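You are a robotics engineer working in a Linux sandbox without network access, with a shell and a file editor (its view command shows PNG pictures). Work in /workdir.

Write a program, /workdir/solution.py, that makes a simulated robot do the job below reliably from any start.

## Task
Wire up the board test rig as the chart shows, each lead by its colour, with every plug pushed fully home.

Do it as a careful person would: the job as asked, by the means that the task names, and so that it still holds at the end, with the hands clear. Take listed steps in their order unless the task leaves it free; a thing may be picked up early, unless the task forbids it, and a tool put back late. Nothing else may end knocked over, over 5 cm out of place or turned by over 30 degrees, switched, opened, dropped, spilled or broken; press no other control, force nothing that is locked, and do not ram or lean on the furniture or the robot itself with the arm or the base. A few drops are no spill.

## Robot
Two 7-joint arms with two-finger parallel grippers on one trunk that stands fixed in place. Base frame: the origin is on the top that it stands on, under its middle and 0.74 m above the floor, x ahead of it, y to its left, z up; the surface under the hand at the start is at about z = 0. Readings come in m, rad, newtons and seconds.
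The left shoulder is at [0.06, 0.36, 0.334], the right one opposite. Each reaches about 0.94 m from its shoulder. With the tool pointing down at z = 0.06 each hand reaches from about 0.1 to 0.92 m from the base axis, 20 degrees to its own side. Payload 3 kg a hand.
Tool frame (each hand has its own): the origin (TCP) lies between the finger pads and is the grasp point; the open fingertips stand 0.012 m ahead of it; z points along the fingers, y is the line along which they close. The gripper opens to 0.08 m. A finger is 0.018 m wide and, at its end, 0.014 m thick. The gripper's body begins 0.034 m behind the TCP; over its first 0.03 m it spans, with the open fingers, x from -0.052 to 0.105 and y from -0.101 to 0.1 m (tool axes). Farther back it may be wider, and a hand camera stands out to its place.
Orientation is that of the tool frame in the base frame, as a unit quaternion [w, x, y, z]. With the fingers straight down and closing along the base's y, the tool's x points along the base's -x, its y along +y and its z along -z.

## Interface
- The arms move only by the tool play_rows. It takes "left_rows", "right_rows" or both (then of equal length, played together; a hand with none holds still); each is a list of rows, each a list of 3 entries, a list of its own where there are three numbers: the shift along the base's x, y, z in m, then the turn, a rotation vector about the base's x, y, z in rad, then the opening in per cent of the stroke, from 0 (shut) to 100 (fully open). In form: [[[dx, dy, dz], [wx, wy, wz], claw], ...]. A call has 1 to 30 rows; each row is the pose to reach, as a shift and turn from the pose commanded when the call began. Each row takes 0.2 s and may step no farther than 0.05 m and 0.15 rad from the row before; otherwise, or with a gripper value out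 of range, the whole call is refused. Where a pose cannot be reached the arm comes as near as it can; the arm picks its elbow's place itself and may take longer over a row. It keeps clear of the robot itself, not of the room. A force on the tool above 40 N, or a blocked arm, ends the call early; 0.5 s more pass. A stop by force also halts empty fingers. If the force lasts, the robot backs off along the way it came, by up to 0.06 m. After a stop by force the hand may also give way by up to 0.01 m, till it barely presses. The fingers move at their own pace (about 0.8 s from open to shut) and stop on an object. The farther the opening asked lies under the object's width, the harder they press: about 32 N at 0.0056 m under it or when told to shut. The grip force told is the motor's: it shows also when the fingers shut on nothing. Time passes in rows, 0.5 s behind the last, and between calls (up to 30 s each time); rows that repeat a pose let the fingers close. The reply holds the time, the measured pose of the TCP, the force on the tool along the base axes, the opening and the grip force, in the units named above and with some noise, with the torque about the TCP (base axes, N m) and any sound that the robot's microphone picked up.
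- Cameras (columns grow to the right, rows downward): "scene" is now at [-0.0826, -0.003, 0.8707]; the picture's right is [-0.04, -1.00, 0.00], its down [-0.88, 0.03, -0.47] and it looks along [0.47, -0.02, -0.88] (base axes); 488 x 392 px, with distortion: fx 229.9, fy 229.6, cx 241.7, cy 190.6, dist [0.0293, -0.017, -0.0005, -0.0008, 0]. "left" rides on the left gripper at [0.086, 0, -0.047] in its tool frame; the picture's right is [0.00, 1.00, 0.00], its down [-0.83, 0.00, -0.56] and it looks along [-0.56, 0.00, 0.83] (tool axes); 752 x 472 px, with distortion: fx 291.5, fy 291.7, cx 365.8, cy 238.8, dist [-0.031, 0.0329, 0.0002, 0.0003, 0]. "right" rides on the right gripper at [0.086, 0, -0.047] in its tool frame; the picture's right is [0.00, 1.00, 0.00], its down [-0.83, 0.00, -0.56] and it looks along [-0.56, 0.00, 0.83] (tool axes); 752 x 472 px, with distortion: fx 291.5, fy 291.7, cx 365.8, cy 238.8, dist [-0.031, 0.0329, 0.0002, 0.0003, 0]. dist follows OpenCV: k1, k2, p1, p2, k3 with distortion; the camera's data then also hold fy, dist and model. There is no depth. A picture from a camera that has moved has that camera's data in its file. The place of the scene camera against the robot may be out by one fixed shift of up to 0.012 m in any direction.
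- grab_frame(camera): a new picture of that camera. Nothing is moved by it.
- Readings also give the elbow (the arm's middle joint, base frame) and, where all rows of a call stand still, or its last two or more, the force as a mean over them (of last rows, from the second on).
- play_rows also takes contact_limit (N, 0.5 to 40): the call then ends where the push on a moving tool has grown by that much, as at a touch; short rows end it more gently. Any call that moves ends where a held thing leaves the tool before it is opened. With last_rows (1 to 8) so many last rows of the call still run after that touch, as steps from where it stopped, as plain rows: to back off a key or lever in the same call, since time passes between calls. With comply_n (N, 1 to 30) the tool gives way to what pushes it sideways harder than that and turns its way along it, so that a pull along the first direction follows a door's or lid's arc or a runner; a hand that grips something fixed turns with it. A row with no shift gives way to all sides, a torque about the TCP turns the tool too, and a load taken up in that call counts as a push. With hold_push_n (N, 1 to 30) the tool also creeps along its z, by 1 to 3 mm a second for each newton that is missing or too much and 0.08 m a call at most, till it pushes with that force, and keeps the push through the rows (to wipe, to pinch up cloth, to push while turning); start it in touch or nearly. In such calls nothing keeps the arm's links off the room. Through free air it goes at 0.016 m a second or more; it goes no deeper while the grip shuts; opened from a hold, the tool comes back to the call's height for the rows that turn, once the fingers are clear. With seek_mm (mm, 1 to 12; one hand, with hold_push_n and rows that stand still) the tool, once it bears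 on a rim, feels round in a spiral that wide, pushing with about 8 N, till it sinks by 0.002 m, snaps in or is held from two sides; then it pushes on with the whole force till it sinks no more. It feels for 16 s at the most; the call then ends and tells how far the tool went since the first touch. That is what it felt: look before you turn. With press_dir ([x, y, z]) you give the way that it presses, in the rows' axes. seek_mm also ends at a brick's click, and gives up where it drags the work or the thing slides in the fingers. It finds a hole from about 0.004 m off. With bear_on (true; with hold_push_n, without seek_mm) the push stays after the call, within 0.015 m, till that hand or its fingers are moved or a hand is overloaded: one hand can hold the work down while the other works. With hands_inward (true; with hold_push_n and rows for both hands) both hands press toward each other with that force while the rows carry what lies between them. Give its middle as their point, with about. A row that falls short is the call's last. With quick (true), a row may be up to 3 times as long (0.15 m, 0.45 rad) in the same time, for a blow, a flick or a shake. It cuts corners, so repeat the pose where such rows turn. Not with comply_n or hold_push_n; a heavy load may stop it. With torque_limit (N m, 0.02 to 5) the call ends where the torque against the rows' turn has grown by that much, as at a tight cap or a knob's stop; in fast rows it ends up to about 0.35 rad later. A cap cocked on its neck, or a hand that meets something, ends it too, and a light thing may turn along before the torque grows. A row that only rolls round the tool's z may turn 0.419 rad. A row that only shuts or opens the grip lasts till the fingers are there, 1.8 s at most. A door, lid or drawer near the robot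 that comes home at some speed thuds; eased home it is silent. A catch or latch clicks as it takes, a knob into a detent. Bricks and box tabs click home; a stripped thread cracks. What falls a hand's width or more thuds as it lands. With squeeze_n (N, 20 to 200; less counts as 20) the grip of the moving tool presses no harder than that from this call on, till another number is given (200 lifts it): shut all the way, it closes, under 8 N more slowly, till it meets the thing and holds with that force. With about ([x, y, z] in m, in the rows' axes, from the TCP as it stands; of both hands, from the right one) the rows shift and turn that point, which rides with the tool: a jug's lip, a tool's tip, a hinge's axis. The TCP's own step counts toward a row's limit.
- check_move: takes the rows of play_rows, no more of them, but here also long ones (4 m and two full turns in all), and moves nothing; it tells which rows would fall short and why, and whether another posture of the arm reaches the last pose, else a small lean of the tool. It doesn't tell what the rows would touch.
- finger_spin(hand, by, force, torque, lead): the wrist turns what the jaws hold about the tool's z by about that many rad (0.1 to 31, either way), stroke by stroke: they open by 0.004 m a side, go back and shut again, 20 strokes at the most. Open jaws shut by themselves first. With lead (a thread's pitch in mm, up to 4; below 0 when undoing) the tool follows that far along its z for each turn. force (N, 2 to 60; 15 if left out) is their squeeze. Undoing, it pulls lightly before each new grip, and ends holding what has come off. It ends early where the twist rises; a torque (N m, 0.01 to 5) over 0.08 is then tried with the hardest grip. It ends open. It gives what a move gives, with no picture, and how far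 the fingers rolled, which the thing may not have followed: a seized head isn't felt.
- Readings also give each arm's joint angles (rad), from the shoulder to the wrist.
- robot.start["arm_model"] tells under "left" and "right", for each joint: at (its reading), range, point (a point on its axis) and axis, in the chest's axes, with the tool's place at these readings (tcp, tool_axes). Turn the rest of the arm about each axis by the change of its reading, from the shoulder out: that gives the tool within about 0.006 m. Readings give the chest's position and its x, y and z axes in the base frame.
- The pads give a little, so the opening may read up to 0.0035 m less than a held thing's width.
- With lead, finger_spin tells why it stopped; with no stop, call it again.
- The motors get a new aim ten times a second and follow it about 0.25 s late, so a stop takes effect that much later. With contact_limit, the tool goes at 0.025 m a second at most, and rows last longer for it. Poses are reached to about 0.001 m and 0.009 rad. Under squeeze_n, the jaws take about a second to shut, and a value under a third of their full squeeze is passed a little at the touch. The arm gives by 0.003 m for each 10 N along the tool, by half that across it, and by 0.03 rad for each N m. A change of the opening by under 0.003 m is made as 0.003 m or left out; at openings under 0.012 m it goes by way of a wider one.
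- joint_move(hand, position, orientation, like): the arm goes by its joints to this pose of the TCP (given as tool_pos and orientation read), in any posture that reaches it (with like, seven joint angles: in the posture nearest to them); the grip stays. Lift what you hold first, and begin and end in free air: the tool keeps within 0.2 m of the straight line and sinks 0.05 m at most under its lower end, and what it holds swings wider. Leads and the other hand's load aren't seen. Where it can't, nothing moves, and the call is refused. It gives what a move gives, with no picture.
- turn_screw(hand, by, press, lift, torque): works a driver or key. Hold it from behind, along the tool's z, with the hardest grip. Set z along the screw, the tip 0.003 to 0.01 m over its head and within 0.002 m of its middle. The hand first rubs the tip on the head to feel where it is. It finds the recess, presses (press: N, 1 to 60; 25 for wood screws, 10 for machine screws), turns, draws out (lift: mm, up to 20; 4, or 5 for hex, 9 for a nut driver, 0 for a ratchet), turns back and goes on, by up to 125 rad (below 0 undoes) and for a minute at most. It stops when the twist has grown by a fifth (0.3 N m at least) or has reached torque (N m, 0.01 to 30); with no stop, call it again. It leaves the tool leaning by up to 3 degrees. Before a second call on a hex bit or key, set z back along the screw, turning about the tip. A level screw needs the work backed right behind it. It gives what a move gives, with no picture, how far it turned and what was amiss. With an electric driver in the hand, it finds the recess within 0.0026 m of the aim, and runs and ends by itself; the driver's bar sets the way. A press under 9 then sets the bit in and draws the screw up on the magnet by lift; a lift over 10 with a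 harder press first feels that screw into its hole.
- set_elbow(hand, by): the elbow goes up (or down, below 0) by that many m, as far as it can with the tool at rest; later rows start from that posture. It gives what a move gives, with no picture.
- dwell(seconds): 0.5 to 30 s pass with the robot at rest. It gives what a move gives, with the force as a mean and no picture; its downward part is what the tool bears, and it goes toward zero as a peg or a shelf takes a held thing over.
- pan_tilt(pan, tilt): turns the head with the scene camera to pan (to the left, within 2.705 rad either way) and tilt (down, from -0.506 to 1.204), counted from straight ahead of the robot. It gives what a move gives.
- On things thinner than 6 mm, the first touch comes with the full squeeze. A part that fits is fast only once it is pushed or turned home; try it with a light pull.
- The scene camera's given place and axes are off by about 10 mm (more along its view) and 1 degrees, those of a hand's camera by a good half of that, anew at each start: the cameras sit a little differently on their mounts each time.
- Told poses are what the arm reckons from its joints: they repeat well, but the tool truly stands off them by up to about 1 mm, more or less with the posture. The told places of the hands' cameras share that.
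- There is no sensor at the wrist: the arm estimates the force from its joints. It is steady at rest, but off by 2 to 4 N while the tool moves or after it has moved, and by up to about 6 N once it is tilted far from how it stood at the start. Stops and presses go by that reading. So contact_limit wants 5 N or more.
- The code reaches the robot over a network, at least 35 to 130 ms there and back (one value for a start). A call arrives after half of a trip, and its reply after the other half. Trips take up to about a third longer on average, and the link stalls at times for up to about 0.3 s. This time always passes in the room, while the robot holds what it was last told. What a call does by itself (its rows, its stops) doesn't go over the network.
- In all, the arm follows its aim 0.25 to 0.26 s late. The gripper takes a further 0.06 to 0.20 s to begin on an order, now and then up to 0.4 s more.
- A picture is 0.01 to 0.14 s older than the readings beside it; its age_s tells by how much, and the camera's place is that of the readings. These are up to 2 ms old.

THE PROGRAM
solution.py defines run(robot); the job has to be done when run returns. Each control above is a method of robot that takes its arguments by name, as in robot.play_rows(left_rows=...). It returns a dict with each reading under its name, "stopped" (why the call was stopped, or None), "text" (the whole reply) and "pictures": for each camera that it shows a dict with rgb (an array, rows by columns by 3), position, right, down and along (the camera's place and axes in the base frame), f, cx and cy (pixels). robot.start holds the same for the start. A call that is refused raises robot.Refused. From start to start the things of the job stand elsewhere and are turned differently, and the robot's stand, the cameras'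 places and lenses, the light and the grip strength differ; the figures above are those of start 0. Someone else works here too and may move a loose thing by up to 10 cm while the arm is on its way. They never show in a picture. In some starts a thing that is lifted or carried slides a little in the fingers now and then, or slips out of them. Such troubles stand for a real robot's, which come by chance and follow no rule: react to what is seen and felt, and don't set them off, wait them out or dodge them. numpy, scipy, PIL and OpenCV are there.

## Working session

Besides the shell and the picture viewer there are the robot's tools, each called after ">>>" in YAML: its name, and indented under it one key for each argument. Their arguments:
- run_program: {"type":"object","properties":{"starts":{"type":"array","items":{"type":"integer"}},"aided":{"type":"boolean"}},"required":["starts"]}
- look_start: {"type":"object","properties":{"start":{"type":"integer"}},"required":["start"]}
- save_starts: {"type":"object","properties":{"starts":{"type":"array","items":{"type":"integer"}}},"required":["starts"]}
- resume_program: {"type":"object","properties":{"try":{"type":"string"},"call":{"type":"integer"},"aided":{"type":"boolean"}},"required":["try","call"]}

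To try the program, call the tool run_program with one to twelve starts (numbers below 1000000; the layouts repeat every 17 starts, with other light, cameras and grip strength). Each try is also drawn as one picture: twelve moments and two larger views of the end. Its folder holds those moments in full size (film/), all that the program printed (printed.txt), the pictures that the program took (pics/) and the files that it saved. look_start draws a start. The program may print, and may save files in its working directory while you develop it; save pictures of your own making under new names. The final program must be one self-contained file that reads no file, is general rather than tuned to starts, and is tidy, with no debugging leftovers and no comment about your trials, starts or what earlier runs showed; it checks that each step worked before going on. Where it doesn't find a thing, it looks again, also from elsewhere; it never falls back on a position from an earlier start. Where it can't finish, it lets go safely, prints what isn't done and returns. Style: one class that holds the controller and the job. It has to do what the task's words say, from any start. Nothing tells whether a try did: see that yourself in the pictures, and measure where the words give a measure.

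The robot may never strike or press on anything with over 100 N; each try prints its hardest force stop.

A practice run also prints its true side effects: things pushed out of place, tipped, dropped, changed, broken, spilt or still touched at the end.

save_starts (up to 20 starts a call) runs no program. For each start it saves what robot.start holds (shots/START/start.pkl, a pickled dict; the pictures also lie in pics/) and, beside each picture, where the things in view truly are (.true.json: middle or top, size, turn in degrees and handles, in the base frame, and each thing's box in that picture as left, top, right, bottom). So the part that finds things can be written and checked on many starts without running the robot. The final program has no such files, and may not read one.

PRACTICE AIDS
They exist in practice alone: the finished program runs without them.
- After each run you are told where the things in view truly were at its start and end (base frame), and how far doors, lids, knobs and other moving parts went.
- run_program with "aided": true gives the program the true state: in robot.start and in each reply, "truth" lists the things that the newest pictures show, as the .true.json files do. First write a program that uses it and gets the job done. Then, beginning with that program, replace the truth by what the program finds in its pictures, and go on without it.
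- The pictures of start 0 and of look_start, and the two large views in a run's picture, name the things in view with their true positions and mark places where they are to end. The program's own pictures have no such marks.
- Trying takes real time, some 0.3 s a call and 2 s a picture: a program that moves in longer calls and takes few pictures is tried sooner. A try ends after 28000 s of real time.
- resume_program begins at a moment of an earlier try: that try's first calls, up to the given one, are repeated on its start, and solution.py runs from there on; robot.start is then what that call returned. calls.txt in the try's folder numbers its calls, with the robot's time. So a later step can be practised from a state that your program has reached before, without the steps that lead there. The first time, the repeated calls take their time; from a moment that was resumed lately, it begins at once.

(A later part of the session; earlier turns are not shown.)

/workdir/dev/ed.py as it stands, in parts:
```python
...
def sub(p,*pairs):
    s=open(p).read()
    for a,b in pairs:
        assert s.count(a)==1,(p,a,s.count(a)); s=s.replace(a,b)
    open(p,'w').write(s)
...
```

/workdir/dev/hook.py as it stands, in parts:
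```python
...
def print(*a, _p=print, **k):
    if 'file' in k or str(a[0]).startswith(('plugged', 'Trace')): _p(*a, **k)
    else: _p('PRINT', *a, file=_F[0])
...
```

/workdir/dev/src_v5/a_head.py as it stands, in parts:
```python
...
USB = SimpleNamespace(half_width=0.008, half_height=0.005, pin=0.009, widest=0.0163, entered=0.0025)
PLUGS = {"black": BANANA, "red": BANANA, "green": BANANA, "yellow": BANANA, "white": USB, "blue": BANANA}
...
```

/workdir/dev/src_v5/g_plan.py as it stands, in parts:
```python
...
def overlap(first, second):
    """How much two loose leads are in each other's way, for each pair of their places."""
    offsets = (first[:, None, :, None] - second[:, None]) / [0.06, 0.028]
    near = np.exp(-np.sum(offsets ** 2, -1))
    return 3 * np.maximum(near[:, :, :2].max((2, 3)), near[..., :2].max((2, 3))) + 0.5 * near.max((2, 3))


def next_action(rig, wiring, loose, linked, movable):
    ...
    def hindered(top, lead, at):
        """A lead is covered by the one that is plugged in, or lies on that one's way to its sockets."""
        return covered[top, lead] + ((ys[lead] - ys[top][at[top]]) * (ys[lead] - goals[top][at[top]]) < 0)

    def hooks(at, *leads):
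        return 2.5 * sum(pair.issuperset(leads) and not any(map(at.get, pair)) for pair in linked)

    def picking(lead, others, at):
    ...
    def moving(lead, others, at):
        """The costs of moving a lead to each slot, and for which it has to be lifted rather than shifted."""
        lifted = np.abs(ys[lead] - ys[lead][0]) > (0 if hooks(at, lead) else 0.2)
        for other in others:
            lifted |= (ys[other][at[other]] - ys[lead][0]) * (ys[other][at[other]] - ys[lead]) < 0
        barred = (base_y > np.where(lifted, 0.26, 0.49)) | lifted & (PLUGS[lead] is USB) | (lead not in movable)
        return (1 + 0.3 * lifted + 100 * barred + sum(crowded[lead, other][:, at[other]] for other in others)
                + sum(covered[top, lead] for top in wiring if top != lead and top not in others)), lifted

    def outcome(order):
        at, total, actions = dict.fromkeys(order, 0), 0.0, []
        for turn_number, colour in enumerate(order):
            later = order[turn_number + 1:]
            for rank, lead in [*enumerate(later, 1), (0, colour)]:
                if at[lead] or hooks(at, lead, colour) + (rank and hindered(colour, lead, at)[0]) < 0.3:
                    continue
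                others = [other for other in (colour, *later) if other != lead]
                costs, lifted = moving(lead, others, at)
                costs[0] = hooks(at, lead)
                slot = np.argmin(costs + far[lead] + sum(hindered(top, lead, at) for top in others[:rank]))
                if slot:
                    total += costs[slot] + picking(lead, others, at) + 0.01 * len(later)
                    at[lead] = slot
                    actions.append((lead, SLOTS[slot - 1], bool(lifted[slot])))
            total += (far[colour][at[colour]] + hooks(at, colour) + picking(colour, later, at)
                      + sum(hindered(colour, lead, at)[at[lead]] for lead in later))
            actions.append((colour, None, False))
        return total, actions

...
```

```bash
cd /workdir; sed -n 330,640p src/h_job.py
```

```text
        self.set_fingers(max(self.gap + 0.009, 0.015))
        self.rise(FREE_HEIGHT)

    def let_go(self):
        """After a step that failed: lays down whatever is held and takes the hand up out of the way."""
        if self.held and self.gap > EMPTY_GAP:
            try:
                self.draw_back(self.held.grasp)
                self.rise(CARRY_HEIGHT)
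                self.lay_down(self.held)
            except RuntimeError as trouble:
                print(f"The plug is put down on the spot: {trouble}")
        if self.opening[self.hand] == 0 and self.gap > EMPTY_GAP:
            self.play([0, 0, min(0.018 - self.pose()[0][2], 0)], step=0.005, contact_limit=8)
            self.release()
        self.held = None
        self.rise(FREE_HEIGHT)

    def carry_out(self, step):
        """Takes a plug, and plugs it in if the step names a socket; else lays it down in a better place."""
        plug, grasp = step.plug, step.grasp
        self.take(plug, grasp, step.bench)
        self.held, hold = step, hold_on(self.pose(), plug, grasp)
        self.lift(plug, grasp)
        if step.lifting:
            self.lay_out(step)
        if not step.name:
            return self.lay_down(step)
        self.check_hold(plug.shape)
        socket, step.at_socket = self.aim(plug, step.name, hold), True
        rest = self.enter(plug.shape, socket, hold)
        self.level(plug.shape, socket, hold, rest)
        self.push_home(plug.shape, socket, hold, rest)
        self.leave_socket(plug, step.name)

    def leave_socket(self, plug, name):
        self.plugged[name], self.held = plug.colour, None
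        self.loose[plug.colour] = self.other_plugs(plug)
        self.set_fingers(2 * plug.shape.half_width + 0.009)
        self.play(self.rig[1] @ [-0.012, 0, 0.03], step=0.012)
        self.rise(FREE_HEIGHT)

    def aim(self, plug, name, hold):
        """Carries the plug to its socket and looks past it; gives the socket's pose as the camera sees it."""
        socket = socket_point(self.rig, name), self.rig[1]
        side = np.sign(within(socket, self.pose()[0])[1]) or 1.0

        def tool_at(back, aside, up):
            return compose(socket, compose((np.array([-plug.shape.pin - back, aside, up]), np.eye(3)), invert(hold)))

        self.travel(tool_at(0.035, 0.018 * side, 0.045), onward=tool_at(-plug.shape.pin, 0, 0))
        for aside in (0.018, -0.018, 0.0):
            self.move(tool_at(0.012, aside * side, 0.028), hold=1)
            self.check_hold(plug.shape)
            offset = socket_offset(self.look(), self.rig, name, self.plugged)
            if offset is not None:
                return shifted(socket, offset)
        return socket

    def tip(self, shape, socket, hold):
        """Where the tip of the held plug's pin is in a socket's frame."""
        return within(socket, place(compose(self.pose(), hold), [shape.pin, 0, 0]))

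    def enter(self, shape, socket, hold):
        """Feeds the pin into the socket gently; feels for the hole, also higher and lower, if it meets the rim."""
        axis, self.heard["snap"] = socket[1][:, 0], 0
        start = compose(shifted(socket, -(shape.pin + 0.005) * axis), invert(hold))
        self.move(shifted(start, [0, 0, 0.024] - 0.004 * axis))
        self.move(shifted(start, -0.002 * axis), step=0.008)
        for up in (0.0, 0.005, -0.005):
            self.move(shifted(start, [0, 0, up]), hold=2)
            self.check_hold(shape)
            rest = self.force
            self.play((shape.entered + 0.008) * axis, step=0.0012, hold=2, contact_limit=12)
            if self.tip(shape, socket, hold)[0] > shape.entered:
                return rest
            self.play(-0.003 * axis, hold=1)
            self.play(hold=3, hold_push_n=12, seek_mm=4, press_dir=axis.tolist())
            if self.heard["snap"] or "sank" in str(self.state["stopped"]) and self.tip(shape, socket, hold)[0] > 0.002:
                return rest
            self.play(-0.005 * axis)
        raise RuntimeError("the pin does not enter the socket")

    def level(self, shape, socket, hold, rest):
        """A pin that found its hole only with the hand held higher points downward: the hand leans to level it."""
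        higher = self.tip(shape, socket, hold)[2]
        if higher < 0.0017 or self.heard["snap"]:
            return
        self.play((self.force - rest) * GIVE / 2, step=0.004, hold=1, contact_limit=40)
        position, rotation = self.pose()
        for angle in np.arange(min(higher / (shape.pin + 0.003), 0.35), 0.05, -0.04):
            lean = turn(-angle * socket[1][:, 1])
            goal = socket[0] + lean @ (position - socket[0]), lean @ rotation
            if place(goal, HAND_POINTS)[:, 2].min() > 0.008:
                self.move(goal, step=0.002, hold=1, contact_limit=15)
                return

    def push_home(self, shape, socket, hold, rest):
        """Pushes till the plug snaps home, giving way to side forces. One that jams is worked up and down."""
        axis = socket[1][:, 0]
        for lift in (0, 12, -12, 20, -20):
            for _ in range(7):
                load, depth = self.force - rest, self.tip(shape, socket, hold)[0]
                push = -load @ axis
                if self.heard["snap"]:
                    return
                self.check_hold(shape)
                if push > 32 or depth > shape.pin + 0.004:
                    break
                ahead = np.clip(shape.pin - depth + 0.001, 0.0015, (36 - push) * GIVE)
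                self.play(ahead * axis + (load + push * axis - [0, 0, lift]) * GIVE, step=0.0012, hold=2, contact_limit=40)
            self.play((self.force - rest) * GIVE, step=0.004, hold=2, contact_limit=40)
            if depth > shape.pin + 0.004:
                break
        if not self.heard["snap"]:
            raise RuntimeError("the plug does not snap home")

    # ------------------------------------------------------------ choosing the next step

    def spots(self, plug, bench, wanted):
        """The places where a plug may be laid near the rig's y = wanted."""
        ends = [SOCKETS[name] for name in self.wiring[plug.colour] if name in self.plugged]
        ends += [rig_y(self.rig, other) for other in self.other_plugs(plug)]
        return clear_spots(self.rig, bench, plug.colour, wanted, ends[0] if ends else wanted + 0.1)

    def plan_step(self, hand, plug, bench, spots, name=None, extra=0.0):
        """A hand's step that takes a plug for a socket, or else to lay it on one of some spots, with its cost."""
        scene = self.arms[hand], self.rigs[hand], self.plugged, self.missed, plug
        cost, grasp = plugging_grasp(*scene, name) if name else fetching_grasp(*scene)
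        if grasp and not name:
            cost += laying_pose(self.arms[hand], spots, grasp)[0]
        return SimpleNamespace(cost=cost + extra - 2 * plug.clarity + (hand != self.hand), hand=hand, plug=plug,
                               grasp=grasp, name=name, bench=bench, spots=spots, lifting=None, at_socket=False)

    def perform(self, steps):
        """Carries out the cheapest of some steps and tells whether it worked."""
        step = min(steps, key=lambda step: step.cost)
        if step.cost == np.inf:
            raise LookupError("a plug lies where no hand can take it")
        self.use(step.hand)
        worked = self.attempt(self.carry_out, step)
        if step.at_socket and step.name not in self.plugged:
            self.reseat(step.plug.colour, step.name)
        return worked

    def plug_one(self, colour):
        """Puts in one plug of a lead. If no grasp is fit for that, a plug is only laid in a better way."""
        bench = self.locate(colour)
        plugs = bench.plugs[colour]
        spots = {id(plug): self.spots(plug, bench, rig_y(self.rig, plug)) for plug in plugs}
        steps = [self.plan_step(hand, plug, bench, spots[id(plug)], name, extra)
                 for hand in HANDS for extra, plug, name in pair_up(self.rig, plugs, self.free_sockets(colour))]
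        if all(step.cost == np.inf for step in steps):
            steps = [self.plan_step(hand, plug, bench, spots[id(plug)]) for hand in HANDS for plug in plugs]
        self.perform(steps)

    def shift_lead(self, colour, slot):
        """Moves a lead to a slot nearby, plug by plug, the leading one first."""
        way = np.sign(slot - np.mean([rig_y(self.rig, plug) for plug in self.loose[colour]]))
        overview = self.look_down(place(self.rig, [-0.16, slot - 0.05 * way, 0]), 0.24)
        for side in (way, -way):
            def rank(plug):
                return -side * plug.middle[1]

            bench = self.locate(colour, rank)
            plug = min(bench.plugs[colour], key=rank)
            spots = self.spots(plug, overview, slot + side * LEAD_WIDTH / 2)
            if not self.perform([self.plan_step(hand, plug, bench, spots) for hand in HANDS]):
                return

    def lift_lead(self, colour, slot):
        """Lifts a lead out from among the others and lays it in a slot, the held plug on the hand's inward side."""
        overview = self.look_down(place(self.rig, [-0.16, slot, 0]), 0.24)
        bench, steps = self.locate(colour), []
        for hand, plug in itertools.product(HANDS, bench.plugs[colour]):
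            arm, rig = self.arms[hand], self.rigs[hand]
            aside = inward(arm) * LEAD_WIDTH / 2
            spots = clear_spots(rig, overview, colour, slot - aside, slot + 4 * aside)
            step = self.plan_step(hand, plug, bench, spots)
            if step.grasp:
                lifting, step.lifting = lifting_path(arm, plug, step.grasp)
                landing, step.far_spot, step.landing = landing_path(arm, rig, spots, step.grasp)
                far_y = within(rig, step.far_spot)[1]
                step.spots = clear_spots(rig, overview, colour, far_y + 2 * aside, far_y)
                step.cost += lifting + landing if step.grasp.behind < 0.065 else np.inf
            steps.append(step)
        self.perform(steps)

    # ------------------------------------------------------------ checking the sockets

    def plug_in(self, colour, name):
        """Looks at a socket from above; gives the plug of this colour that sticks in it, or None."""
        for aside in (0.0, 0.03, -0.03):
            bench = self.look_down(place(self.rig, [0, SOCKETS[name] + aside, 0]), 0.15, nearest=-0.03)
            plug = plug_at_socket(bench, (socket_point(self.rig, name), self.rig[1]), colour)
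            if plug and (plug.out < OUT_LIMIT or aside):
                return plug
        return None

    def reseat(self, colour, name):
        """Pushes a plug home that sticks in its socket only in part, if there is one."""
        plug = self.plug_in(colour, name)
        if plug is None:
            return
        socket = socket_point(self.rig, name), self.rig[1]
        grasp = socket_grasp(self.rig, plug, socket)
        self.travel((np.r_[grasp.tool[0][:2], CLEAR_HEIGHT], grasp.tool[1]), onward=grasp.tool)
        self.opening[self.hand] = grasp.opening
        self.move(shifted(grasp.tool, [0, 0, 0.03]), hold=2)
        if self.move(grasp.tool, step=0.003, contact_limit=7):
            raise RuntimeError("something lies under the hand")
        self.set_fingers(0.0)
        self.check_hold(plug.shape)
        self.held = SimpleNamespace(plug=plug, grasp=grasp, spots=self.spots(plug, plug.bench, SOCKETS[name]))
        self.heard["snap"] = 0
        self.push_home(plug.shape, socket, compose(invert(self.pose()), plug.pose), self.force)
        self.leave_socket(plug, name)

    def inspect(self):
        """Looks at every plug that was put in, and sees to those that are missing or stand out.

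        For each pop that was heard, the plug that stands out farthest counts among these.
        """
        out = {}
        for name in sorted(self.plugged, key=lambda name: inward(self.arm) * SOCKETS[name]):
            plug = self.plug_in(self.plugged[name], name)
            out[name] = plug.out if plug else np.inf
        faulty = [name for rank, name in enumerate(sorted(out, key=out.get, reverse=True))
                  if out[name] > OUT_LIMIT or rank < self.heard["pop"]]
        for name in faulty:
            self.attempt(self.reseat, self.plugged.pop(name), name)
        self.heard["pop"] = 0
        if faulty:
            raise RuntimeError(f"the plug was not home in {', '.join(faulty)}")

    # ------------------------------------------------------------ the job

    def attempt(self, action, *arguments):
        """Does something and tells whether it worked; if not, says why and frees the hand."""
        try:
            action(*arguments)
            return True
        except (RuntimeError, self.robot.Refused) as trouble:
            print(f"Trouble: {trouble}")
        for _ in range(2):
            with contextlib.suppress(RuntimeError, self.robot.Refused):
                self.let_go()
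                break
        return False

    def connect(self, colour):
        attempts, self.missed = 0, []
        while self.free_sockets(colour):
            if attempts == 6:
                raise LookupError("its plug cannot be brought home")
            count = len(self.plugged)
            self.attempt(self.plug_one, colour)
            attempts = 0 if len(self.plugged) > count else attempts + 1

    def choose_action(self, colours):
        """A lead to go on with, and what to do with it. One that is half in or out of sight comes first."""
        for colour in colours:
            if len(self.free_sockets(colour)) == 1:
                return colour, self.connect
        if len(colours) > 1:
            self.attempt(self.survey)
        for colour in colours:
            if not self.loose[colour]:
                return colour, self.locate
        colour, slot, lifted = next_action(self.rig, self.wiring, {colour: self.loose[colour] for colour in colours},
                                           self.linked, [colour for colour in colours if self.moves[colour] < 3])
        if slot is None:
            return colour, self.connect
        self.moves[colour], self.missed = self.moves[colour] + 1, []
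        return colour, functools.partial(self.lift_lead if lifted else self.shift_lead, slot=slot)

    def wire_up(self):
        """Sorts and connects the leads, till all have had their turn or a plug is heard to pop out."""
        waiting = set()
        for _ in range(30):
            colours = [colour for colour in self.wiring if self.free_sockets(colour) and colour not in waiting]
            if not colours or self.heard["pop"]:
                return
            colour, action = self.choose_action(colours)
            try:
                self.attempt(action, colour)
            except LookupError as trouble:
                print(f"The {colour} lead has to wait: {trouble}")
                waiting.add(colour)

    def run(self):
        self.wiring = CHART
        if any(self.attempt(self.find_rig) for _ in range(3)):
            for _ in range(5):
                self.wire_up()
                if self.attempt(self.inspect) and not any(map(self.free_sockets, self.wiring)):
                    break
        self.attempt(self.park)
        for colour in self.wiring:
            for name in self.free_sockets(colour):
                print(f"Not done: the {colour} lead is not in the socket {name}.")


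def run(robot):
    RigWirer(robot).run()
```

```bash
cd /workdir; cat src/f_plug.py; cat dev/t52.py; cat dev/hook.py
```

```text
# ---------------------------------------------------------------- seeing the plugs

def body_points(shape):
    """Points on a plug's body, a box with rounded edges, in the plug's frame."""
    normals = box_points((-1, 1), (-1, 1), (-1, 1), 0.9)
    normals /= np.linalg.norm(normals, axis=1, keepdims=True)
    normals = np.vstack([normals, np.eye(3), -np.eye(3)])
    corners = box_points((EDGE_RADIUS - BODY_LENGTH, -EDGE_RADIUS),
                         np.array([-1, 1]) * (shape.half_width - EDGE_RADIUS),
                         np.array([-1, 1]) * (shape.half_height - EDGE_RADIUS), 1.0)
    return (corners[:, None] + EDGE_RADIUS * normals).reshape(-1, 3)


def outline(view, pose, shape, count=72):
    """Points of the body's outline (plug's frame) with their outward normals in the picture."""
    points = body_points(shape)
    pixels = project(view, place(pose, points))
    hull = cv2.convexHull(pixels.astype(np.float32), returnPoints=False)[:, 0]
    hull = np.r_[hull, hull[0]]
    way = np.r_[0, np.cumsum(np.linalg.norm(np.diff(pixels[hull], axis=0), axis=1))]
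    stops = np.linspace(0, way[-1], count, endpoint=False)
    points = np.column_stack([np.interp(stops, way, axis) for axis in points[hull].T])
    pixels = project(view, place(pose, points))
    normals = (np.roll(pixels, -1, 0) - np.roll(pixels, 1, 0))[:, ::-1] * [1, -1]
    normals /= np.linalg.norm(normals, axis=1, keepdims=True) + 1e-9
    boot = place(pose, [[-BODY_LENGTH, 0, 0], [-BODY_LENGTH - BOOT_LENGTH - 0.006, 0, -0.001]])
    boot_radius = 0.0038 * view.lens[0, 0] / max(within(view.pose, boot[0])[2], 0.02)
    free = (segment_distance(pixels, *project(view, boot)) > boot_radius) & in_picture(view, pixels)
    return points[free], normals[free]


def edge_drops(share, pixels, normals, span):
    """How steeply the share falls outward at offsets of up to span pixels from each outline point."""
    offsets = np.arange(-span - 1, span + 1.01, 0.25)
    profiles = sample(share, pixels[:, None] + offsets[:, None] * normals[:, None])
    return offsets[4:-4], profiles[:, :-8] - profiles[:, 8:]


def fit_plug(view, grey, colour, pose, spread, reach):
    """Moves a plug's pose till its outline lies on the edges in a picture.

    spread is how far the pose may be off along and about the plug's axes, and reach how many
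    pixels off the plug is looked for. Gives the pose and which points of the outline fit.
    """
    def moved(step):
        pivot = np.array([-BODY_LENGTH / 2, 0, 0])
        rotation = turn(step[3:] * spread[3:])
        return compose(pose, (pivot + step[:3] * spread[:3] - rotation @ pivot, rotation))

    share = colour_share(view.rgb, grey, colour, shades=True)
    step, spread = np.zeros(6), np.asarray(spread, float)
    for span in (None, 3.0, 2.0, 1.5):
        points, normals = outline(view, moved(step), PLUGS[colour])
        if len(points) < 10:
            return pose, np.zeros(1, bool)
        pixels, rows = project(view, place(moved(step), points)), np.arange(len(points))
        offsets, drops = edge_drops(share, pixels, normals, span or reach)
        if span is None:
            shifts = box_points((-reach, reach), (-reach, reach), (0, 0), 0.5)[::2, :2]
            shifts = shifts[np.linalg.norm(shifts, axis=1) < reach]
            columns = np.round(4 * (shifts @ normals.T + reach)).astype(int)
            support = np.sqrt(np.maximum(drops - 0.04, 0))[rows, columns].sum(1)
            edges, found = pixels + shifts[support.argmax()], rows >= 0
        else:
            best = np.argmax(drops * np.exp(-0.5 * (offsets / span) ** 2), axis=1)
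            weights = np.maximum(drops, 0) ** 2 * (np.abs(offsets - offsets[best, None]) < 1.3) + 1e-9
            edges = pixels + normals * (weights @ offsets / weights.sum(1))[:, None]
            found = drops[rows, best] > 0.17

        def misfit(trial):
            return np.sum((project(view, place(moved(trial), points)) - edges) * normals, axis=1)

        def residuals(trial):
            error = misfit(trial)[found] / ((span or reach) / 2.5)
            return np.r_[np.sign(error) * np.sqrt(np.log1p(error ** 2)), trial]

        step = least_squares(residuals, step, max_nfev=8).x
    return moved(step), found & (np.abs(misfit(step)) < 1.0)


def bench_map(view, rig, plugged):
    """The bench round the camera as seen from above, 1 mm to a pixel, with the part that is in sight."""
    camera = within(rig, view.pose[0])
    reach = min(1.1 * camera[2], 0.34)
    depth = np.clip(0.16 - camera[0], 0.2, rig[0][0] - 0.13)
    grid = plane_grid(place(rig, [-0.003, camera[1] + reach, 0.007]), -0.001 * rig[1][:, 1],
                      -0.001 * rig[1][:, 0], int(2000 * reach), int(1000 * depth))
    pixels = project(view, grid)
    hidden = np.zeros(view.rgb.shape[:2], np.uint8)
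    for name in plugged:
        block = box_points((-0.036, 0), (-0.009, 0.009), (-0.008, 0.008), 1.0)
        block = project(view, place((socket_point(rig, name), rig[1]), block))
        cv2.fillConvexPoly(hidden, cv2.convexHull(block.astype(np.int32)), 1)
    under_fingers = pixels[..., 1] < view.lens[1, 2] + 0.34 * view.lens[1, 1]
    shown = in_picture(view, pixels) & under_fingers
    seen = shown & (sample(hidden, pixels, cv2.INTER_NEAREST) == 0)
    shown[-1] = shown[:, 0] = shown[:, -1] = False
    rgb = sample(view.rgb, pixels)
    tint = np.median(rgb[seen], axis=0) if seen.any() else np.ones(3)
    light = np.where(seen, rgb.mean(2), tint.mean()).astype(np.uint8)
    grey = cv2.medianBlur(light, 61)[..., None] * tint / max(tint.mean(), 1)
    inner = cv2.erode(shown.astype(np.uint8), np.ones((45, 45), np.uint8))
    return SimpleNamespace(view=view, grid=grid, rgb=rgb, seen=seen, inner=inner, grey=grey, tint=tint)


def on_map(bench, point):
    """Whether a plug at a point would show on a bench map."""
    corner = bench.grid[0, 0]
    row, column = (round((point - corner) @ (step - corner) / 1e-6) for step in (bench.grid[1, 0], bench.grid[0, 1]))
    return row < bench.inner.shape[0] and 0 <= column < bench.inner.shape[1] and bench.inner[max(row, 0), column]


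def plug_pattern(shape, yaw):
    """Weights that answer with 1 to a plug on the bench map, with its body's middle in the centre."""
    down, across = np.mgrid[-34:35, -34:35] * 0.001
    ahead = -down * np.cos(yaw) - across * np.sin(yaw)
    side = np.abs(down * np.sin(yaw) - across * np.cos(yaw))
    body = (np.abs(ahead) < 0.012) & (side < shape.half_width)
    flanks = body & (side > 0.003)
    tail = (ahead < -0.016) & (ahead > -0.032) & (side < 0.002)
    around = ((np.abs(ahead + 0.004) < 0.018) & (np.abs(side - shape.half_width - 0.008) < 0.002)
              | (np.abs(ahead - 0.023) < 0.003) & (side < shape.half_width))
    parts = ((body, 0.3), (flanks, 0.5), (tail, 0.2), (around, -0.8))
    return sum(weight * part / part.sum() for part, weight in parts).astype(np.float32)


def grey_near(bench, point):
    nearest = np.linalg.norm(bench.grid[::4, ::4] - point, axis=-1).argmin()
    return bench.grey[::4, ::4].reshape(-1, 3)[nearest]


def find_plugs(bench, rig, colour):
    """The loose plugs of one colour in a view from above, the clearest first."""
    shape = PLUGS[colour]
    share = colour_share(bench.rgb, bench.grey, colour) * bench.seen
    yaws = np.arange(36) * np.pi / 18
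    answers = np.array([cv2.filter2D(share, -1, plug_pattern(shape, yaw), borderType=cv2.BORDER_CONSTANT)
                        for yaw in yaws])
    best, plugs = answers.max(0) * bench.inner, []
    for _ in range(5):
        row, column = np.unravel_index(best.argmax(), best.shape)
        score = best[row, column]
        if score < 0.45:
            break
        cv2.circle(best, (int(column), int(row)), 11, 0, -1)
        middle = np.r_[bench.grid[row, column, :2], shape.half_height]
        rotation = rig[1] @ heading(yaws[answers[:, row, column].argmax()])
        pose, fits = fit_plug(bench.view, grey_near(bench, middle), colour,
                              (middle + rotation[:, 0] * BODY_LENGTH / 2, rotation),
                              [0.004, 0.004, 0.001, 0.02, 0.02, 0.2], 5.0)
        middle = place(pose, [-BODY_LENGTH / 2, 0, 0])
        if fits.sum() > 0.5 * max(len(fits), 50) and all(
                np.linalg.norm(middle - other.middle) > 0.011 for other in plugs):
            plugs.append(SimpleNamespace(colour=colour, shape=shape, pose=pose, middle=middle,
                                         clarity=score + fits.mean()))
    return sorted(plugs, key=lambda plug: -plug.clarity)


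def plug_at_socket(bench, socket, colour):
    """The plug of this colour that sticks in a socket, wholly or in part, in a view from above, or None."""
    shape, fitted = PLUGS[colour], []
    for back in (0.0, 0.006, 0.012):
        start = shifted(socket, -back * socket[1][:, 0])
        pose, fits = fit_plug(bench.view, grey_near(bench, start[0] - [0.03, 0, 0]), colour, start,
                              [0.003, 0.001, 0.0005, 0.02, 0.02, 0.05], 4.0)
        out = -within(socket, pose[0])[0]
        if fits.sum() > 0.4 * max(len(fits), 50) and -0.003 < out < shape.pin:
            fitted.append(SimpleNamespace(colour=colour, shape=shape, pose=pose, clarity=fits.mean(), out=out, bench=bench,
                                          middle=place(pose, [-BODY_LENGTH / 2, 0, 0])))
    return max(fitted, key=lambda plug: plug.clarity, default=None)


def lead_masks(bench):
    """Where each lead shows on the bench map; dark patches that only line another lead are its shadow."""
    masks = {}
    for colour in PLUGS:
        grey = cv2.dilate(bench.grey, np.ones((51, 51))) if colour == "white" else bench.grey
        score = colour_score(bench.rgb, grey, colour)
        shares = {"black": (0.45, 0.55), "white": (0.08, 0.35)}.get(colour, (0.25, 1.0))
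        least, most = np.interp(shares, (0, 1), COLOUR_SCALES[colour])
        mask = (score > np.clip(0.55 * cv2.dilate(score, np.ones((7, 7))), least, most)) & bench.seen
        masks[colour] = cv2.morphologyEx(mask.astype(np.uint8), cv2.MORPH_OPEN, np.ones((2, 2)))
    others = cv2.dilate(sum(masks.values()) - masks["black"], np.ones((13, 13)))
    count, labels = cv2.connectedComponents(masks["black"])
    masks["black"] *= np.bincount(labels[others == 0], minlength=count)[labels] > 20
    return masks


def map_leads(bench, rig, plugged):
    """For each colour, the points of the bench map that its lead covers and which of them are as wide as a plug.

    A lead that is plugged in hangs above the bench near the rig, so its points are also given at that height.
    """
    camera, leads = bench.view.pose[0], {}
    for colour, mask in lead_masks(bench).items():
        wide = cv2.morphologyEx(mask, cv2.MORPH_OPEN, cv2.getStructuringElement(cv2.MORPH_ELLIPSE, (9, 9))) > 0
        points = raised = bench.grid[mask > 0]
        hangs = colour in plugged.values()
        for _ in range(2 * hangs):
            height = np.interp(-within(rig, raised)[:, 0], (0.045, 0.16), (SOCKET_HEIGHT, 0.007))
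            raised = camera + (points - camera) * ((camera[2] - height) / (camera[2] - points[:, 2]))[:, None]
        done = list(plugged.values()).count(colour) == 2
        leads[colour] = SimpleNamespace(points=points, raised=raised, wide=wide[mask > 0] & (not done), hangs=hangs)
    return leads


def follow_cable(plug, points):
    """Frames 1 cm apart along a plug's axis and on along its cable, each facing the way to the plug's pin."""
    frames = [(place(plug.pose, [-back, 0, 0]), heading(yaw_of(plug.pose[1]))) for back in (0.014, 0.024, 0.034)]
    hidden = 0
    while len(frames) < 25 and hidden < 4:
        x, y, _ = within(frames[-1], points).T
        ahead = (np.abs(np.hypot(x, y) - 0.01) < 0.002) & (np.abs(y) < -0.7 * x)
        hidden = 0 if ahead.sum() > 3 else hidden + 1
        rotation = frames[-1][1] @ heading(0 if hidden else np.median(np.arctan(y[ahead] / x[ahead])))
        frames.append((frames[-1][0] - 0.01 * rotation[:, 0], rotation))
    return frames[:len(frames) - hidden]


def crossings(loose):
    """The pairs of colours whose loose leads cross each other."""
    def straddles(first, second):
        along, offset = np.diff(first, axis=0)[:, None], second - first[:-1, None]
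        left = along[..., 0] * offset[..., 1] > along[..., 1] * offset[..., 0]
        return left[:, 1:] != left[:, :-1]

    lines = [(colour, np.array([point for point, _ in plug.cable])) for colour in loose for plug in loose[colour]]
    return {frozenset((first, second)) for (first, a), (second, b) in itertools.combinations(lines, 2)
            if first != second and (straddles(a, b) & straddles(b, a).T).any()}


def survey_plug(plug, leads):
    """Notes a plug's cable and what is in the fingers' way near it: other plugs, lying and hanging cables."""
    shape, plug.cable, plug.crowding = plug.shape, follow_cable(plug, leads[plug.colour].points), {}
    bodies, lying, hanging = [], [], []
    for colour, lead in leads.items():
        x, y, _ = within(plug.pose, lead.points).T
        beside = (x > -BODY_LENGTH - BOOT_LENGTH) & (x < 0.003) & (np.abs(y) < shape.half_width + 0.003)
        own = (x > -0.002) & (x < shape.pin + 0.003) & (np.abs(y) < shape.half_width) & (colour in ("white", "black"))
        if colour == "black":
            own |= beside & (np.abs(y) > shape.half_width - 0.001)
        if colour == plug.colour:
            own |= beside
            for (start, _), (end, _) in zip(plug.cable, plug.cable[1:]):
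                own |= segment_distance(lead.points[:, :2], start[:2], end[:2]) < 0.005
        on_top = np.sum(beside & ~own & (np.abs(y) < 0.004)) > 15
        bodies.append(lead.points[~own & lead.wide])
        lying.append(lead.raised[~own & (lead.raised[:, 2] < 0.022)])
        hanging.append(lead.raised[~own & (lead.hangs or on_top)])
        near = ~own & (np.abs(x + GRIP_BACK) < 0.016) & (np.abs(y) < 0.026)
        plug.crowding[colour] = min(near.sum() / 100, 0.6) + min(np.sum(near & lead.wide) / 30, 1.5) + on_top
    plug.bodies, plug.lying, plug.hanging = np.vstack(bodies), np.vstack(lying), np.vstack(hanging)


def laid_plug(point):
    """What is known of a plug that has been laid down and not yet seen again."""
    return SimpleNamespace(middle=point, cable=[(point, np.eye(3))], crowding={})


def area_within(points, frame, xs, half_width):
    """How many square millimetres the points of a bench map cover in a strip along a frame's x axis."""
    x, y, _ = within(frame, points).T
    return int(np.sum((x > xs[0]) & (x < xs[1]) & (np.abs(y) < half_width)))

import sys; sys.path.insert(0,'/workdir/dev')
from viz import *
import time,re
src=open('/workdir/dev/sol.py').read(); i=src.index('def next_action'); j=src.index('# ------',i)
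exec(src[i:j].replace('key=lambda result: result[0])[1][0]','key=lambda result: result[0])'))
seen=set()
if not os.path.exists('/tmp/lay.pkl'):
  out={}
  for r in sorted(glob.glob('/workdir/runs/0*_*'),reverse=True):
    k=int(r.split('start')[1])%17
    if k in seen: continue
    try:
        D=load(os.path.basename(r)); looks=[l for l in D['log'] if l['f']=='look_down'][:4 if int(os.path.basename(r)[:3])>15 else 2]
        if len(looks)<2: continue
        loose={c:[] for c in PLUGS}; cr=set()
        for l in looks:
            b,rig=getbench(D,l['n']); leads=map_leads(b,rig,{}); pass
            for c in PLUGS:
                f=find_plugs(b,rig,c)[:2]
                for p in f: survey_plug(p,leads)
                loose[c]=(f+[o for o in loose[c] if all(np.linalg.norm(o.middle-p.middle)>0.03 for p in f)])[:2]
            cr|=crossings(loose)
    except Exception as e: print(r,repr(e)); continue
    seen.add(k); out[k]=(rig,loose,cr)
  pickle.dump(out,open('/tmp/lay.pkl','wb'))
mid={c:np.mean([SOCKETS[n] for n in CHART[c]]) for c in CHART}
for k,(rig,loose,cr) in sorted(pickle.load(open('/tmp/lay.pkl','rb')).items()):
    cr={p for p in cr if np.ptp([mid[c] for c in p])>0.15}
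    print(k,'RAIL %.2f'%rig[0][1],' '.join('-'.join(c[:3] for c in p) for p in cr),'|',' '.join(c[:3]+str([(round(within(rig,p.middle)[0]*100),round(within(rig,p.middle)[1]*100)) for p in loose[c]]).replace(' ','') for c in PLUGS))
    t=time.time(); tot,acts=next_action(rig,CHART,loose,cr,set(CHART))
    print('    %.1f'%tot,' '.join(c if s is None else '%s%s%.2f'%(c.upper(),'^' if l else '>',s) for c,s,l in acts),'%.1fs'%(time.time()-t))


# ================= practice only
import pickle as _pk, functools as _ft, traceback as _tb
np.set_printoptions(precision=1, suppress=True, linewidth=250)
_LOG = []; _F = [None]; _ST = SimpleNamespace(n=0, pic=None, truth=None, clock=0)
def _say(*a): print(*a, file=_F[0], flush=True)
def _pose(p): return '%s e%s' % (np.asarray(p[0]) * 1000, Rotation.from_matrix(p[1]).as_euler('xyz', degrees=True))
def _fmt(v):
    if isinstance(v, tuple) and len(v) == 2 and getattr(v[1], 'shape', 0) == (3, 3): return _pose(v)
    if isinstance(v, np.ndarray): return str(v * 1000) if v.size <= 7 else 'arr'
    if isinstance(v, SimpleNamespace):
        if hasattr(v, 'clarity'): return '<%s %s yaw %.0f c%.2f%s>' % (v.colour, v.middle * 1000, np.degrees(yaw_of(v.pose[1])), v.clarity, ' out %.1f' % (v.out * 1000) if hasattr(v, 'out') else '')
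        if hasattr(v, 'tilt'): return '<at %s yaw %.1f tilt %.2f b%d l%d h%d>' % (v.point[:2] * 1000, v.yaw, v.tilt, v.bodies, v.lying, v.hanging)
        if hasattr(v, 'lifting'): return '%s %s %s >%s %s land %s cost %.1f' % ('PLUG' if v.name else 'FETCH', v.hand[0], _fmt(v.plug), v.name or '%.0f' % (v.spots[0][1][1] * 1000), _fmt(v.grasp), _fmt(getattr(v, 'far_spot', None)), v.cost)
        if hasattr(v, 'plugs'): return ' '.join(_fmt(p) for c in v.plugs for p in v.plugs[c])
        return '_'
    if isinstance(v, (list, tuple)): return '(' + ', '.join(_fmt(x) for x in v) + ')'
    if isinstance(v, set): return str([tuple(x) for x in v])
    if isinstance(v, dict): return '{}'
    if isinstance(v, float): return '%.3f' % v
    return str(v)[:60]
def _slim(v):
    if isinstance(v, SimpleNamespace):
        if hasattr(v, 'grid'): return ('bench', _slim(v.view))
        if hasattr(v, 'lifting'): return SimpleNamespace(**{k: _slim(x) for k, x in vars(v).items() if k != 'spots'})
        if hasattr(v, 'lens') or hasattr(v, 'clarity'): return SimpleNamespace(**{k: x for k, x in vars(v).items() if k not in ('rgb', 'bench', 'bodies', 'lying', 'hanging')})
        return v
    if isinstance(v, np.ndarray): return v if v.size < 400 else None
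    if isinstance(v, list) and len(v) > 100: return None
    if isinstance(v, (list, tuple)): return type(v)(_slim(x) for x in v)
    if isinstance(v, dict): return {k: _slim(x) for k, x in v.items()}
    return v if isinstance(v, (str, int, float, type(None), np.number)) else None
class _Proxy:
    def __init__(s, r): s.r = r; s.start = r.start; s.Refused = r.Refused
    def __getattr__(s, name):
        def call(**kw):
            _ST.n += 1
            try: l = getattr(s.r, name)(**kw)
            except s.r.Refused as e: _say('   #%d REFUSED' % _ST.n, name, e, np.array(kw.get('position', 0)) * 1000, np.array(kw.get('like', 0))); raise
            if name == 'grab_frame':
                _ST.pic = (_ST.n + 4, kw['camera']); _ST.truth = l.get('truth')
                _LOG.append(dict(f='pic', n=_ST.n, cam=kw['camera'], truth=_ST.truth, pic={k: v for k, v in l['pictures'][kw['camera']].items() if k != 'rgb'}))
                _say('   #%d PIC' % _ST.n); return l
            h = kw.get('hand') or ('left' if 'left_rows' in kw else 'right'); _ST.clock = l['clock']
            cmd = np.array(kw[h + '_rows'][-1][0]) * 1000 if name == 'play_rows' else ''
            _say('   #%d %s %s t%.0f' % (_ST.n, name[:5], h[0], l['clock']), cmd, '->', np.array(l[h + '_tool_pos']) * 1000, 'F', np.array(l.get(h + '_mean force', l[h + '_force'])), 'g%.1f' % (l[h + '_finger_gap'] * 1000),
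                 'q', np.array(l[h + '_joint angles']) if name != 'play_rows' or kw.get('contact_limit') == 10 else '', l.get('heard') or '', 'STOP ' + l['stopped'][:130] if l['stopped'] else '', l['text'][:300] if 'seek_mm' in kw else '')
            _LOG.append(dict(f='call', n=_ST.n, name=name, hand=h, state={k: v for k, v in l.items() if k not in ('pictures', 'text', 'truth')}))
            return l
        return call
def _wrap(f, method, before, cond=lambda a, k: True):
    @_ft.wraps(f)
    def g(*a, **k):
        b = a[1:] if method else a
        if before: _say('>', f.__name__, _fmt([x for x in b if not hasattr(x, 'grid') and not callable(x)]))
        try: r = f(*a, **k)
        except Exception as e:
            if before: _say('!!', f.__name__, repr(e))
            raise
        if not cond(a, k): return r
        if f.__name__ == 'look': r.pic = _ST.pic; return r
        if f.__name__ == 'fit_plug': _say('=', 'fit', _pose(a[3]), '->', _pose(r[0]), '%d/%d' % (r[1].sum(), len(r[1])))
        elif r is not None or not before: _say('=', f.__name__, _fmt(r))
        _LOG.append(dict(f=f.__name__, n=_ST.n, args=_slim(b), kw=k, ret=_slim(r), pic=_ST.pic))
        if f.__name__ in ('take', 'aim') and _ST.truth:
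            col = b[0].colour if f.__name__ != 'look_down' else 'none'
            _say('  truth', [(np.array(t['centre']) * 1000, t['yaw'] + 90, t['tilt']) for t in _ST.truth if t['name'] == col + ' test plug'])
        return r
    return g
for _n in ('take', 'carry_out', 'lay_out', 'aim', 'enter', 'push_home', 'level', 'let_go', 'lay_down', 'shed_cable', 'reseat', 'inspect', 'measure_rig', 'locate', 'check_plugs', 'read_chart', 'pull_out'):
    if hasattr(RigWirer, _n): setattr(RigWirer, _n, _wrap(getattr(RigWirer, _n), True, True))
for _n in ('look_down', 'look'): setattr(RigWirer, _n, _wrap(getattr(RigWirer, _n), True, False))
for _n in ('adjust', 'socket_offset', 'next_action', 'crossings', 'sweep_start', 'laying_pose', 'plug_at_socket', 'hold_on'):
    if _n != 'hold_on': globals()[_n] = _wrap(globals()[_n], False, False)
fit_plug = _wrap(fit_plug, False, False, lambda a, k: a[5] not in (4.0, 5.0))
def print(*a, _p=print, **k):
    if 'file' in k or str(a[0]).startswith(('plugged', 'Trace')): _p(*a, **k)
    else: _p('PRINT', *a, file=_F[0])
def run(robot):
    _F[0] = open('notes.txt', 'w'); w = RigWirer(_Proxy(robot))
    try: w.run()
    except Exception: _say(_tb.format_exc()); print('Trace', _tb.format_exc()[-400:])
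    print('plugged', len(w.plugged), 't', _ST.clock, 'calls', _ST.n)
    _pk.dump(dict(log=_LOG, rigs=w.rigs, nominal=w.nominal, error=w.mount_error, plugged=w.plugged), open('log.pkl', 'wb'))
```

```bash
cd /workdir; sh dev/mk.sh; python3 dev/t52.py > /tmp/before.txt; cat > /tmp/e.py <<'EOF'
import sys; sys.path.insert(0,'/workdir/dev')
from ed import *
sub('g_plan.py',
('''    def hooks(at, *leads):
        return 2.5 * sum(pair.issuperset(leads) and not any(map(at.get, pair)) for pair in linked)
''','''    def partners(lead, at):
        return [other for other in wiring if {lead, other} in linked and not at[lead] and not at.get(other)]

    def dragging(lead, others, at):
        """A lead on its way to its sockets drags a loose one that is hooked into it, and pulls on a plugged one."""
        way = abs(ys[lead][0] - ends[lead].mean())
        return sum(0.2 + 5 * way if other in others else 2.5 for other in partners(lead, at))
'''),
('''(0 if hooks(at, lead) else 0.2)''','''(0 if partners(lead, at) else 0.2)'''),
('''        return (1 + 0.3 * lifted + 100 * barred''','''        upset = sum(2.5 if PLUGS[other] is USB else 0.7 for other in partners(lead, at) if other in others)
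        return (1 + (0.3 + upset) * lifted + 100 * barred'''),
('''                if at[lead] or hooks(at, lead, colour) + (rank and hindered(colour, lead, at)[0]) < 0.3:
                    continue
''','''                hooked = colour in partners(lead, at) if rank else partners(lead, at)
                if at[lead] or not (hooked or rank and hindered(colour, lead, at)[0] > 0.3):
                    continue
'''),
('''costs[0] = hooks(at, lead)''','''costs[0] = 2.5 * len(partners(lead, at))'''),
('''hooks(at, colour) + picking''','''dragging(colour, later, at) + picking'''),
('''return 3 * np.maximum(near''','''return 4 * np.maximum(near'''),
('''+ 0.5 * near.max((2, 3))''','''+ 1.0 * near.max((2, 3))'''),
)
EOF
python3 /tmp/e.py; sh dev/mk.sh; python3 dev/t52.py > /tmp/after.txt; python3 - <<'EOF'
a=open('/tmp/before.txt').read().splitlines(); b=open('/tmp/after.txt').read().splitlines()
for i in range(0,len(a),2): print(a[i]); print(' B',a[i+1]); print(' A',b[i+1])
EOF
```

```text
0 RAIL -0.02 yel-gre | bla[(-6,31),(-4,35)] red[(-9,23),(-6,20)] gre[(-12,4),(-14,7)] yel[(-11,-5),(-10,-2)] whi[(-5,-10),(-4,-14)] blu[(-11,-24),(-14,-21)]
 B     4.8 BLACK>0.41 red BLUE>-0.32 white YELLOW^0.14 green yellow black blue 0.8s
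 A     5.6 BLACK>0.41 red BLUE>-0.32 white YELLOW^0.14 green yellow black blue 0.8s
1 RAIL -0.02 whi-yel | bla[(-13,27),(-14,31)] red[(-14,8),(-15,12)] gre[(-5,9),(-4,5)] yel[(-4,-6),(-6,-2)] whi[(-4,-15),(-3,-11)] blu[(-13,-28),(-12,-24)]
 B     5.0 BLACK>0.41 red YELLOW^0.15 white green yellow black blue 0.8s
 A     7.1 white BLACK>0.41 red YELLOW^0.15 green yellow black blue 0.9s
2 RAIL -0.07  | bla[(-17,19),(-17,15)] red[(-6,17),(-7,21)] gre[(-5,8),(-7,11)] yel[(-7,-4),(-8,-8)] whi[(-7,-15),(-8,-19)] blu[(-6,-30),(-7,-26)]
 B     5.8 red YELLOW^0.32 white green black yellow blue 0.7s
 A     5.8 red YELLOW^0.32 white green black yellow blue 0.8s
3 RAIL -0.02 yel-gre | bla[(-8,32),(-6,28)] red[(-12,15),(-12,19)] gre[(-11,10),(-9,6)] yel[(-3,-3),(-5,-6)] whi[(-13,-9),(-14,-13)] blu[(-2,-29),(-4,-25)]
 B     5.7 BLACK>0.41 red YELLOW^0.16 BLUE>-0.32 white green yellow black blue 0.7s
 A     6.6 BLACK>0.41 red YELLOW^0.17 BLUE>-0.32 white green yellow black blue 0.8s
5 RAIL -0.02  | bla[(-8,30),(-10,26)] red[(-13,16),(-14,20)] gre[(-5,13),(-6,17)] yel[(-4,4),(-6,8)] whi[(-5,-16),(-4,-12)] blu[(-9,-29),(-10,-25)]
 B     3.8 white green BLACK>0.41 red yellow blue black 0.7s
 A     3.8 white green BLACK>0.41 red yellow blue black 0.8s
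7 RAIL -0.02 whi-yel red-gre | bla[(-9,29),(-11,33)] red[(-4,18),(-3,15)] gre[(-13,3),(-12,7)] yel[(-9,-2),(-7,-6)] whi[(-11,-12),(-9,-16)] blu[(-6,-29),(-6,-25)]
 B     6.9 BLACK>0.41 RED^0.25 red BLUE>-0.32 YELLOW^0.14 white blue green yellow black 0.7s
 A     9.7 BLUE>-0.32 white BLACK>0.41 RED^0.25 red YELLOW^0.14 green yellow black blue 0.9s
8 RAIL -0.12  | bla[(-8,30),(-7,26)] red[(-13,14),(-16,17)] gre[(-5,9),(-5,5)] yel[(-11,-1),(-12,3)] whi[(-8,-16),(-9,-20)] blu[(-1,-34),(0,-30)]
 B     3.1 white green BLACK>0.41 red yellow black blue 0.7s
 A     3.1 white green BLACK>0.41 red yellow black blue 0.7s
12 RAIL 0.08 yel-gre | bla[(-9,27),(-6,30)] red[(-3,16),(-4,20)] gre[(-7,3),(-8,7)] yel[(-5,-4),(-7,-7)] whi[(-8,-11),(-8,-16)] blu[(-6,-21),(-8,-24)]
 B     4.6 BLACK>0.40 red GREEN^-0.34 yellow BLUE^0.00 white blue black green 0.8s
 A     5.3 BLACK>0.40 red GREEN^-0.34 yellow BLUE^0.00 white blue black green 0.8s
14 RAIL -0.12 red-yel bla-gre red-gre | bla[(-16,29),(-14,26)] red[(-4,15),(-5,19)] gre[(-13,6),(-11,9)] yel[(-6,1),(-8,-3)] whi[(-9,-8),(-10,-12)] blu[(-5,-20),(-6,-24)]
 B     7.2 BLUE>-0.32 white RED^0.37 GREEN^-0.13 yellow black red green blue 0.8s
 A     9.3 BLUE>-0.32 white RED^0.37 GREEN^-0.13 yellow black red green blue 0.8s
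16 RAIL -0.12  | bla[(-12,26),(-15,29)] red[(-11,19),(-9,16)] gre[(-10,7),(-12,11)] yel[(-3,-4),(-4,0)] whi[(-9,-13),(-10,-17)] blu[(-3,-23),(-4,-27)]
 B     5.9 BLACK>0.41 red YELLOW^0.17 BLUE>-0.32 white green yellow black blue 0.7s
 A     6.1 BLACK>0.41 red YELLOW^0.18 BLUE>-0.32 white green yellow black blue 0.7s
```

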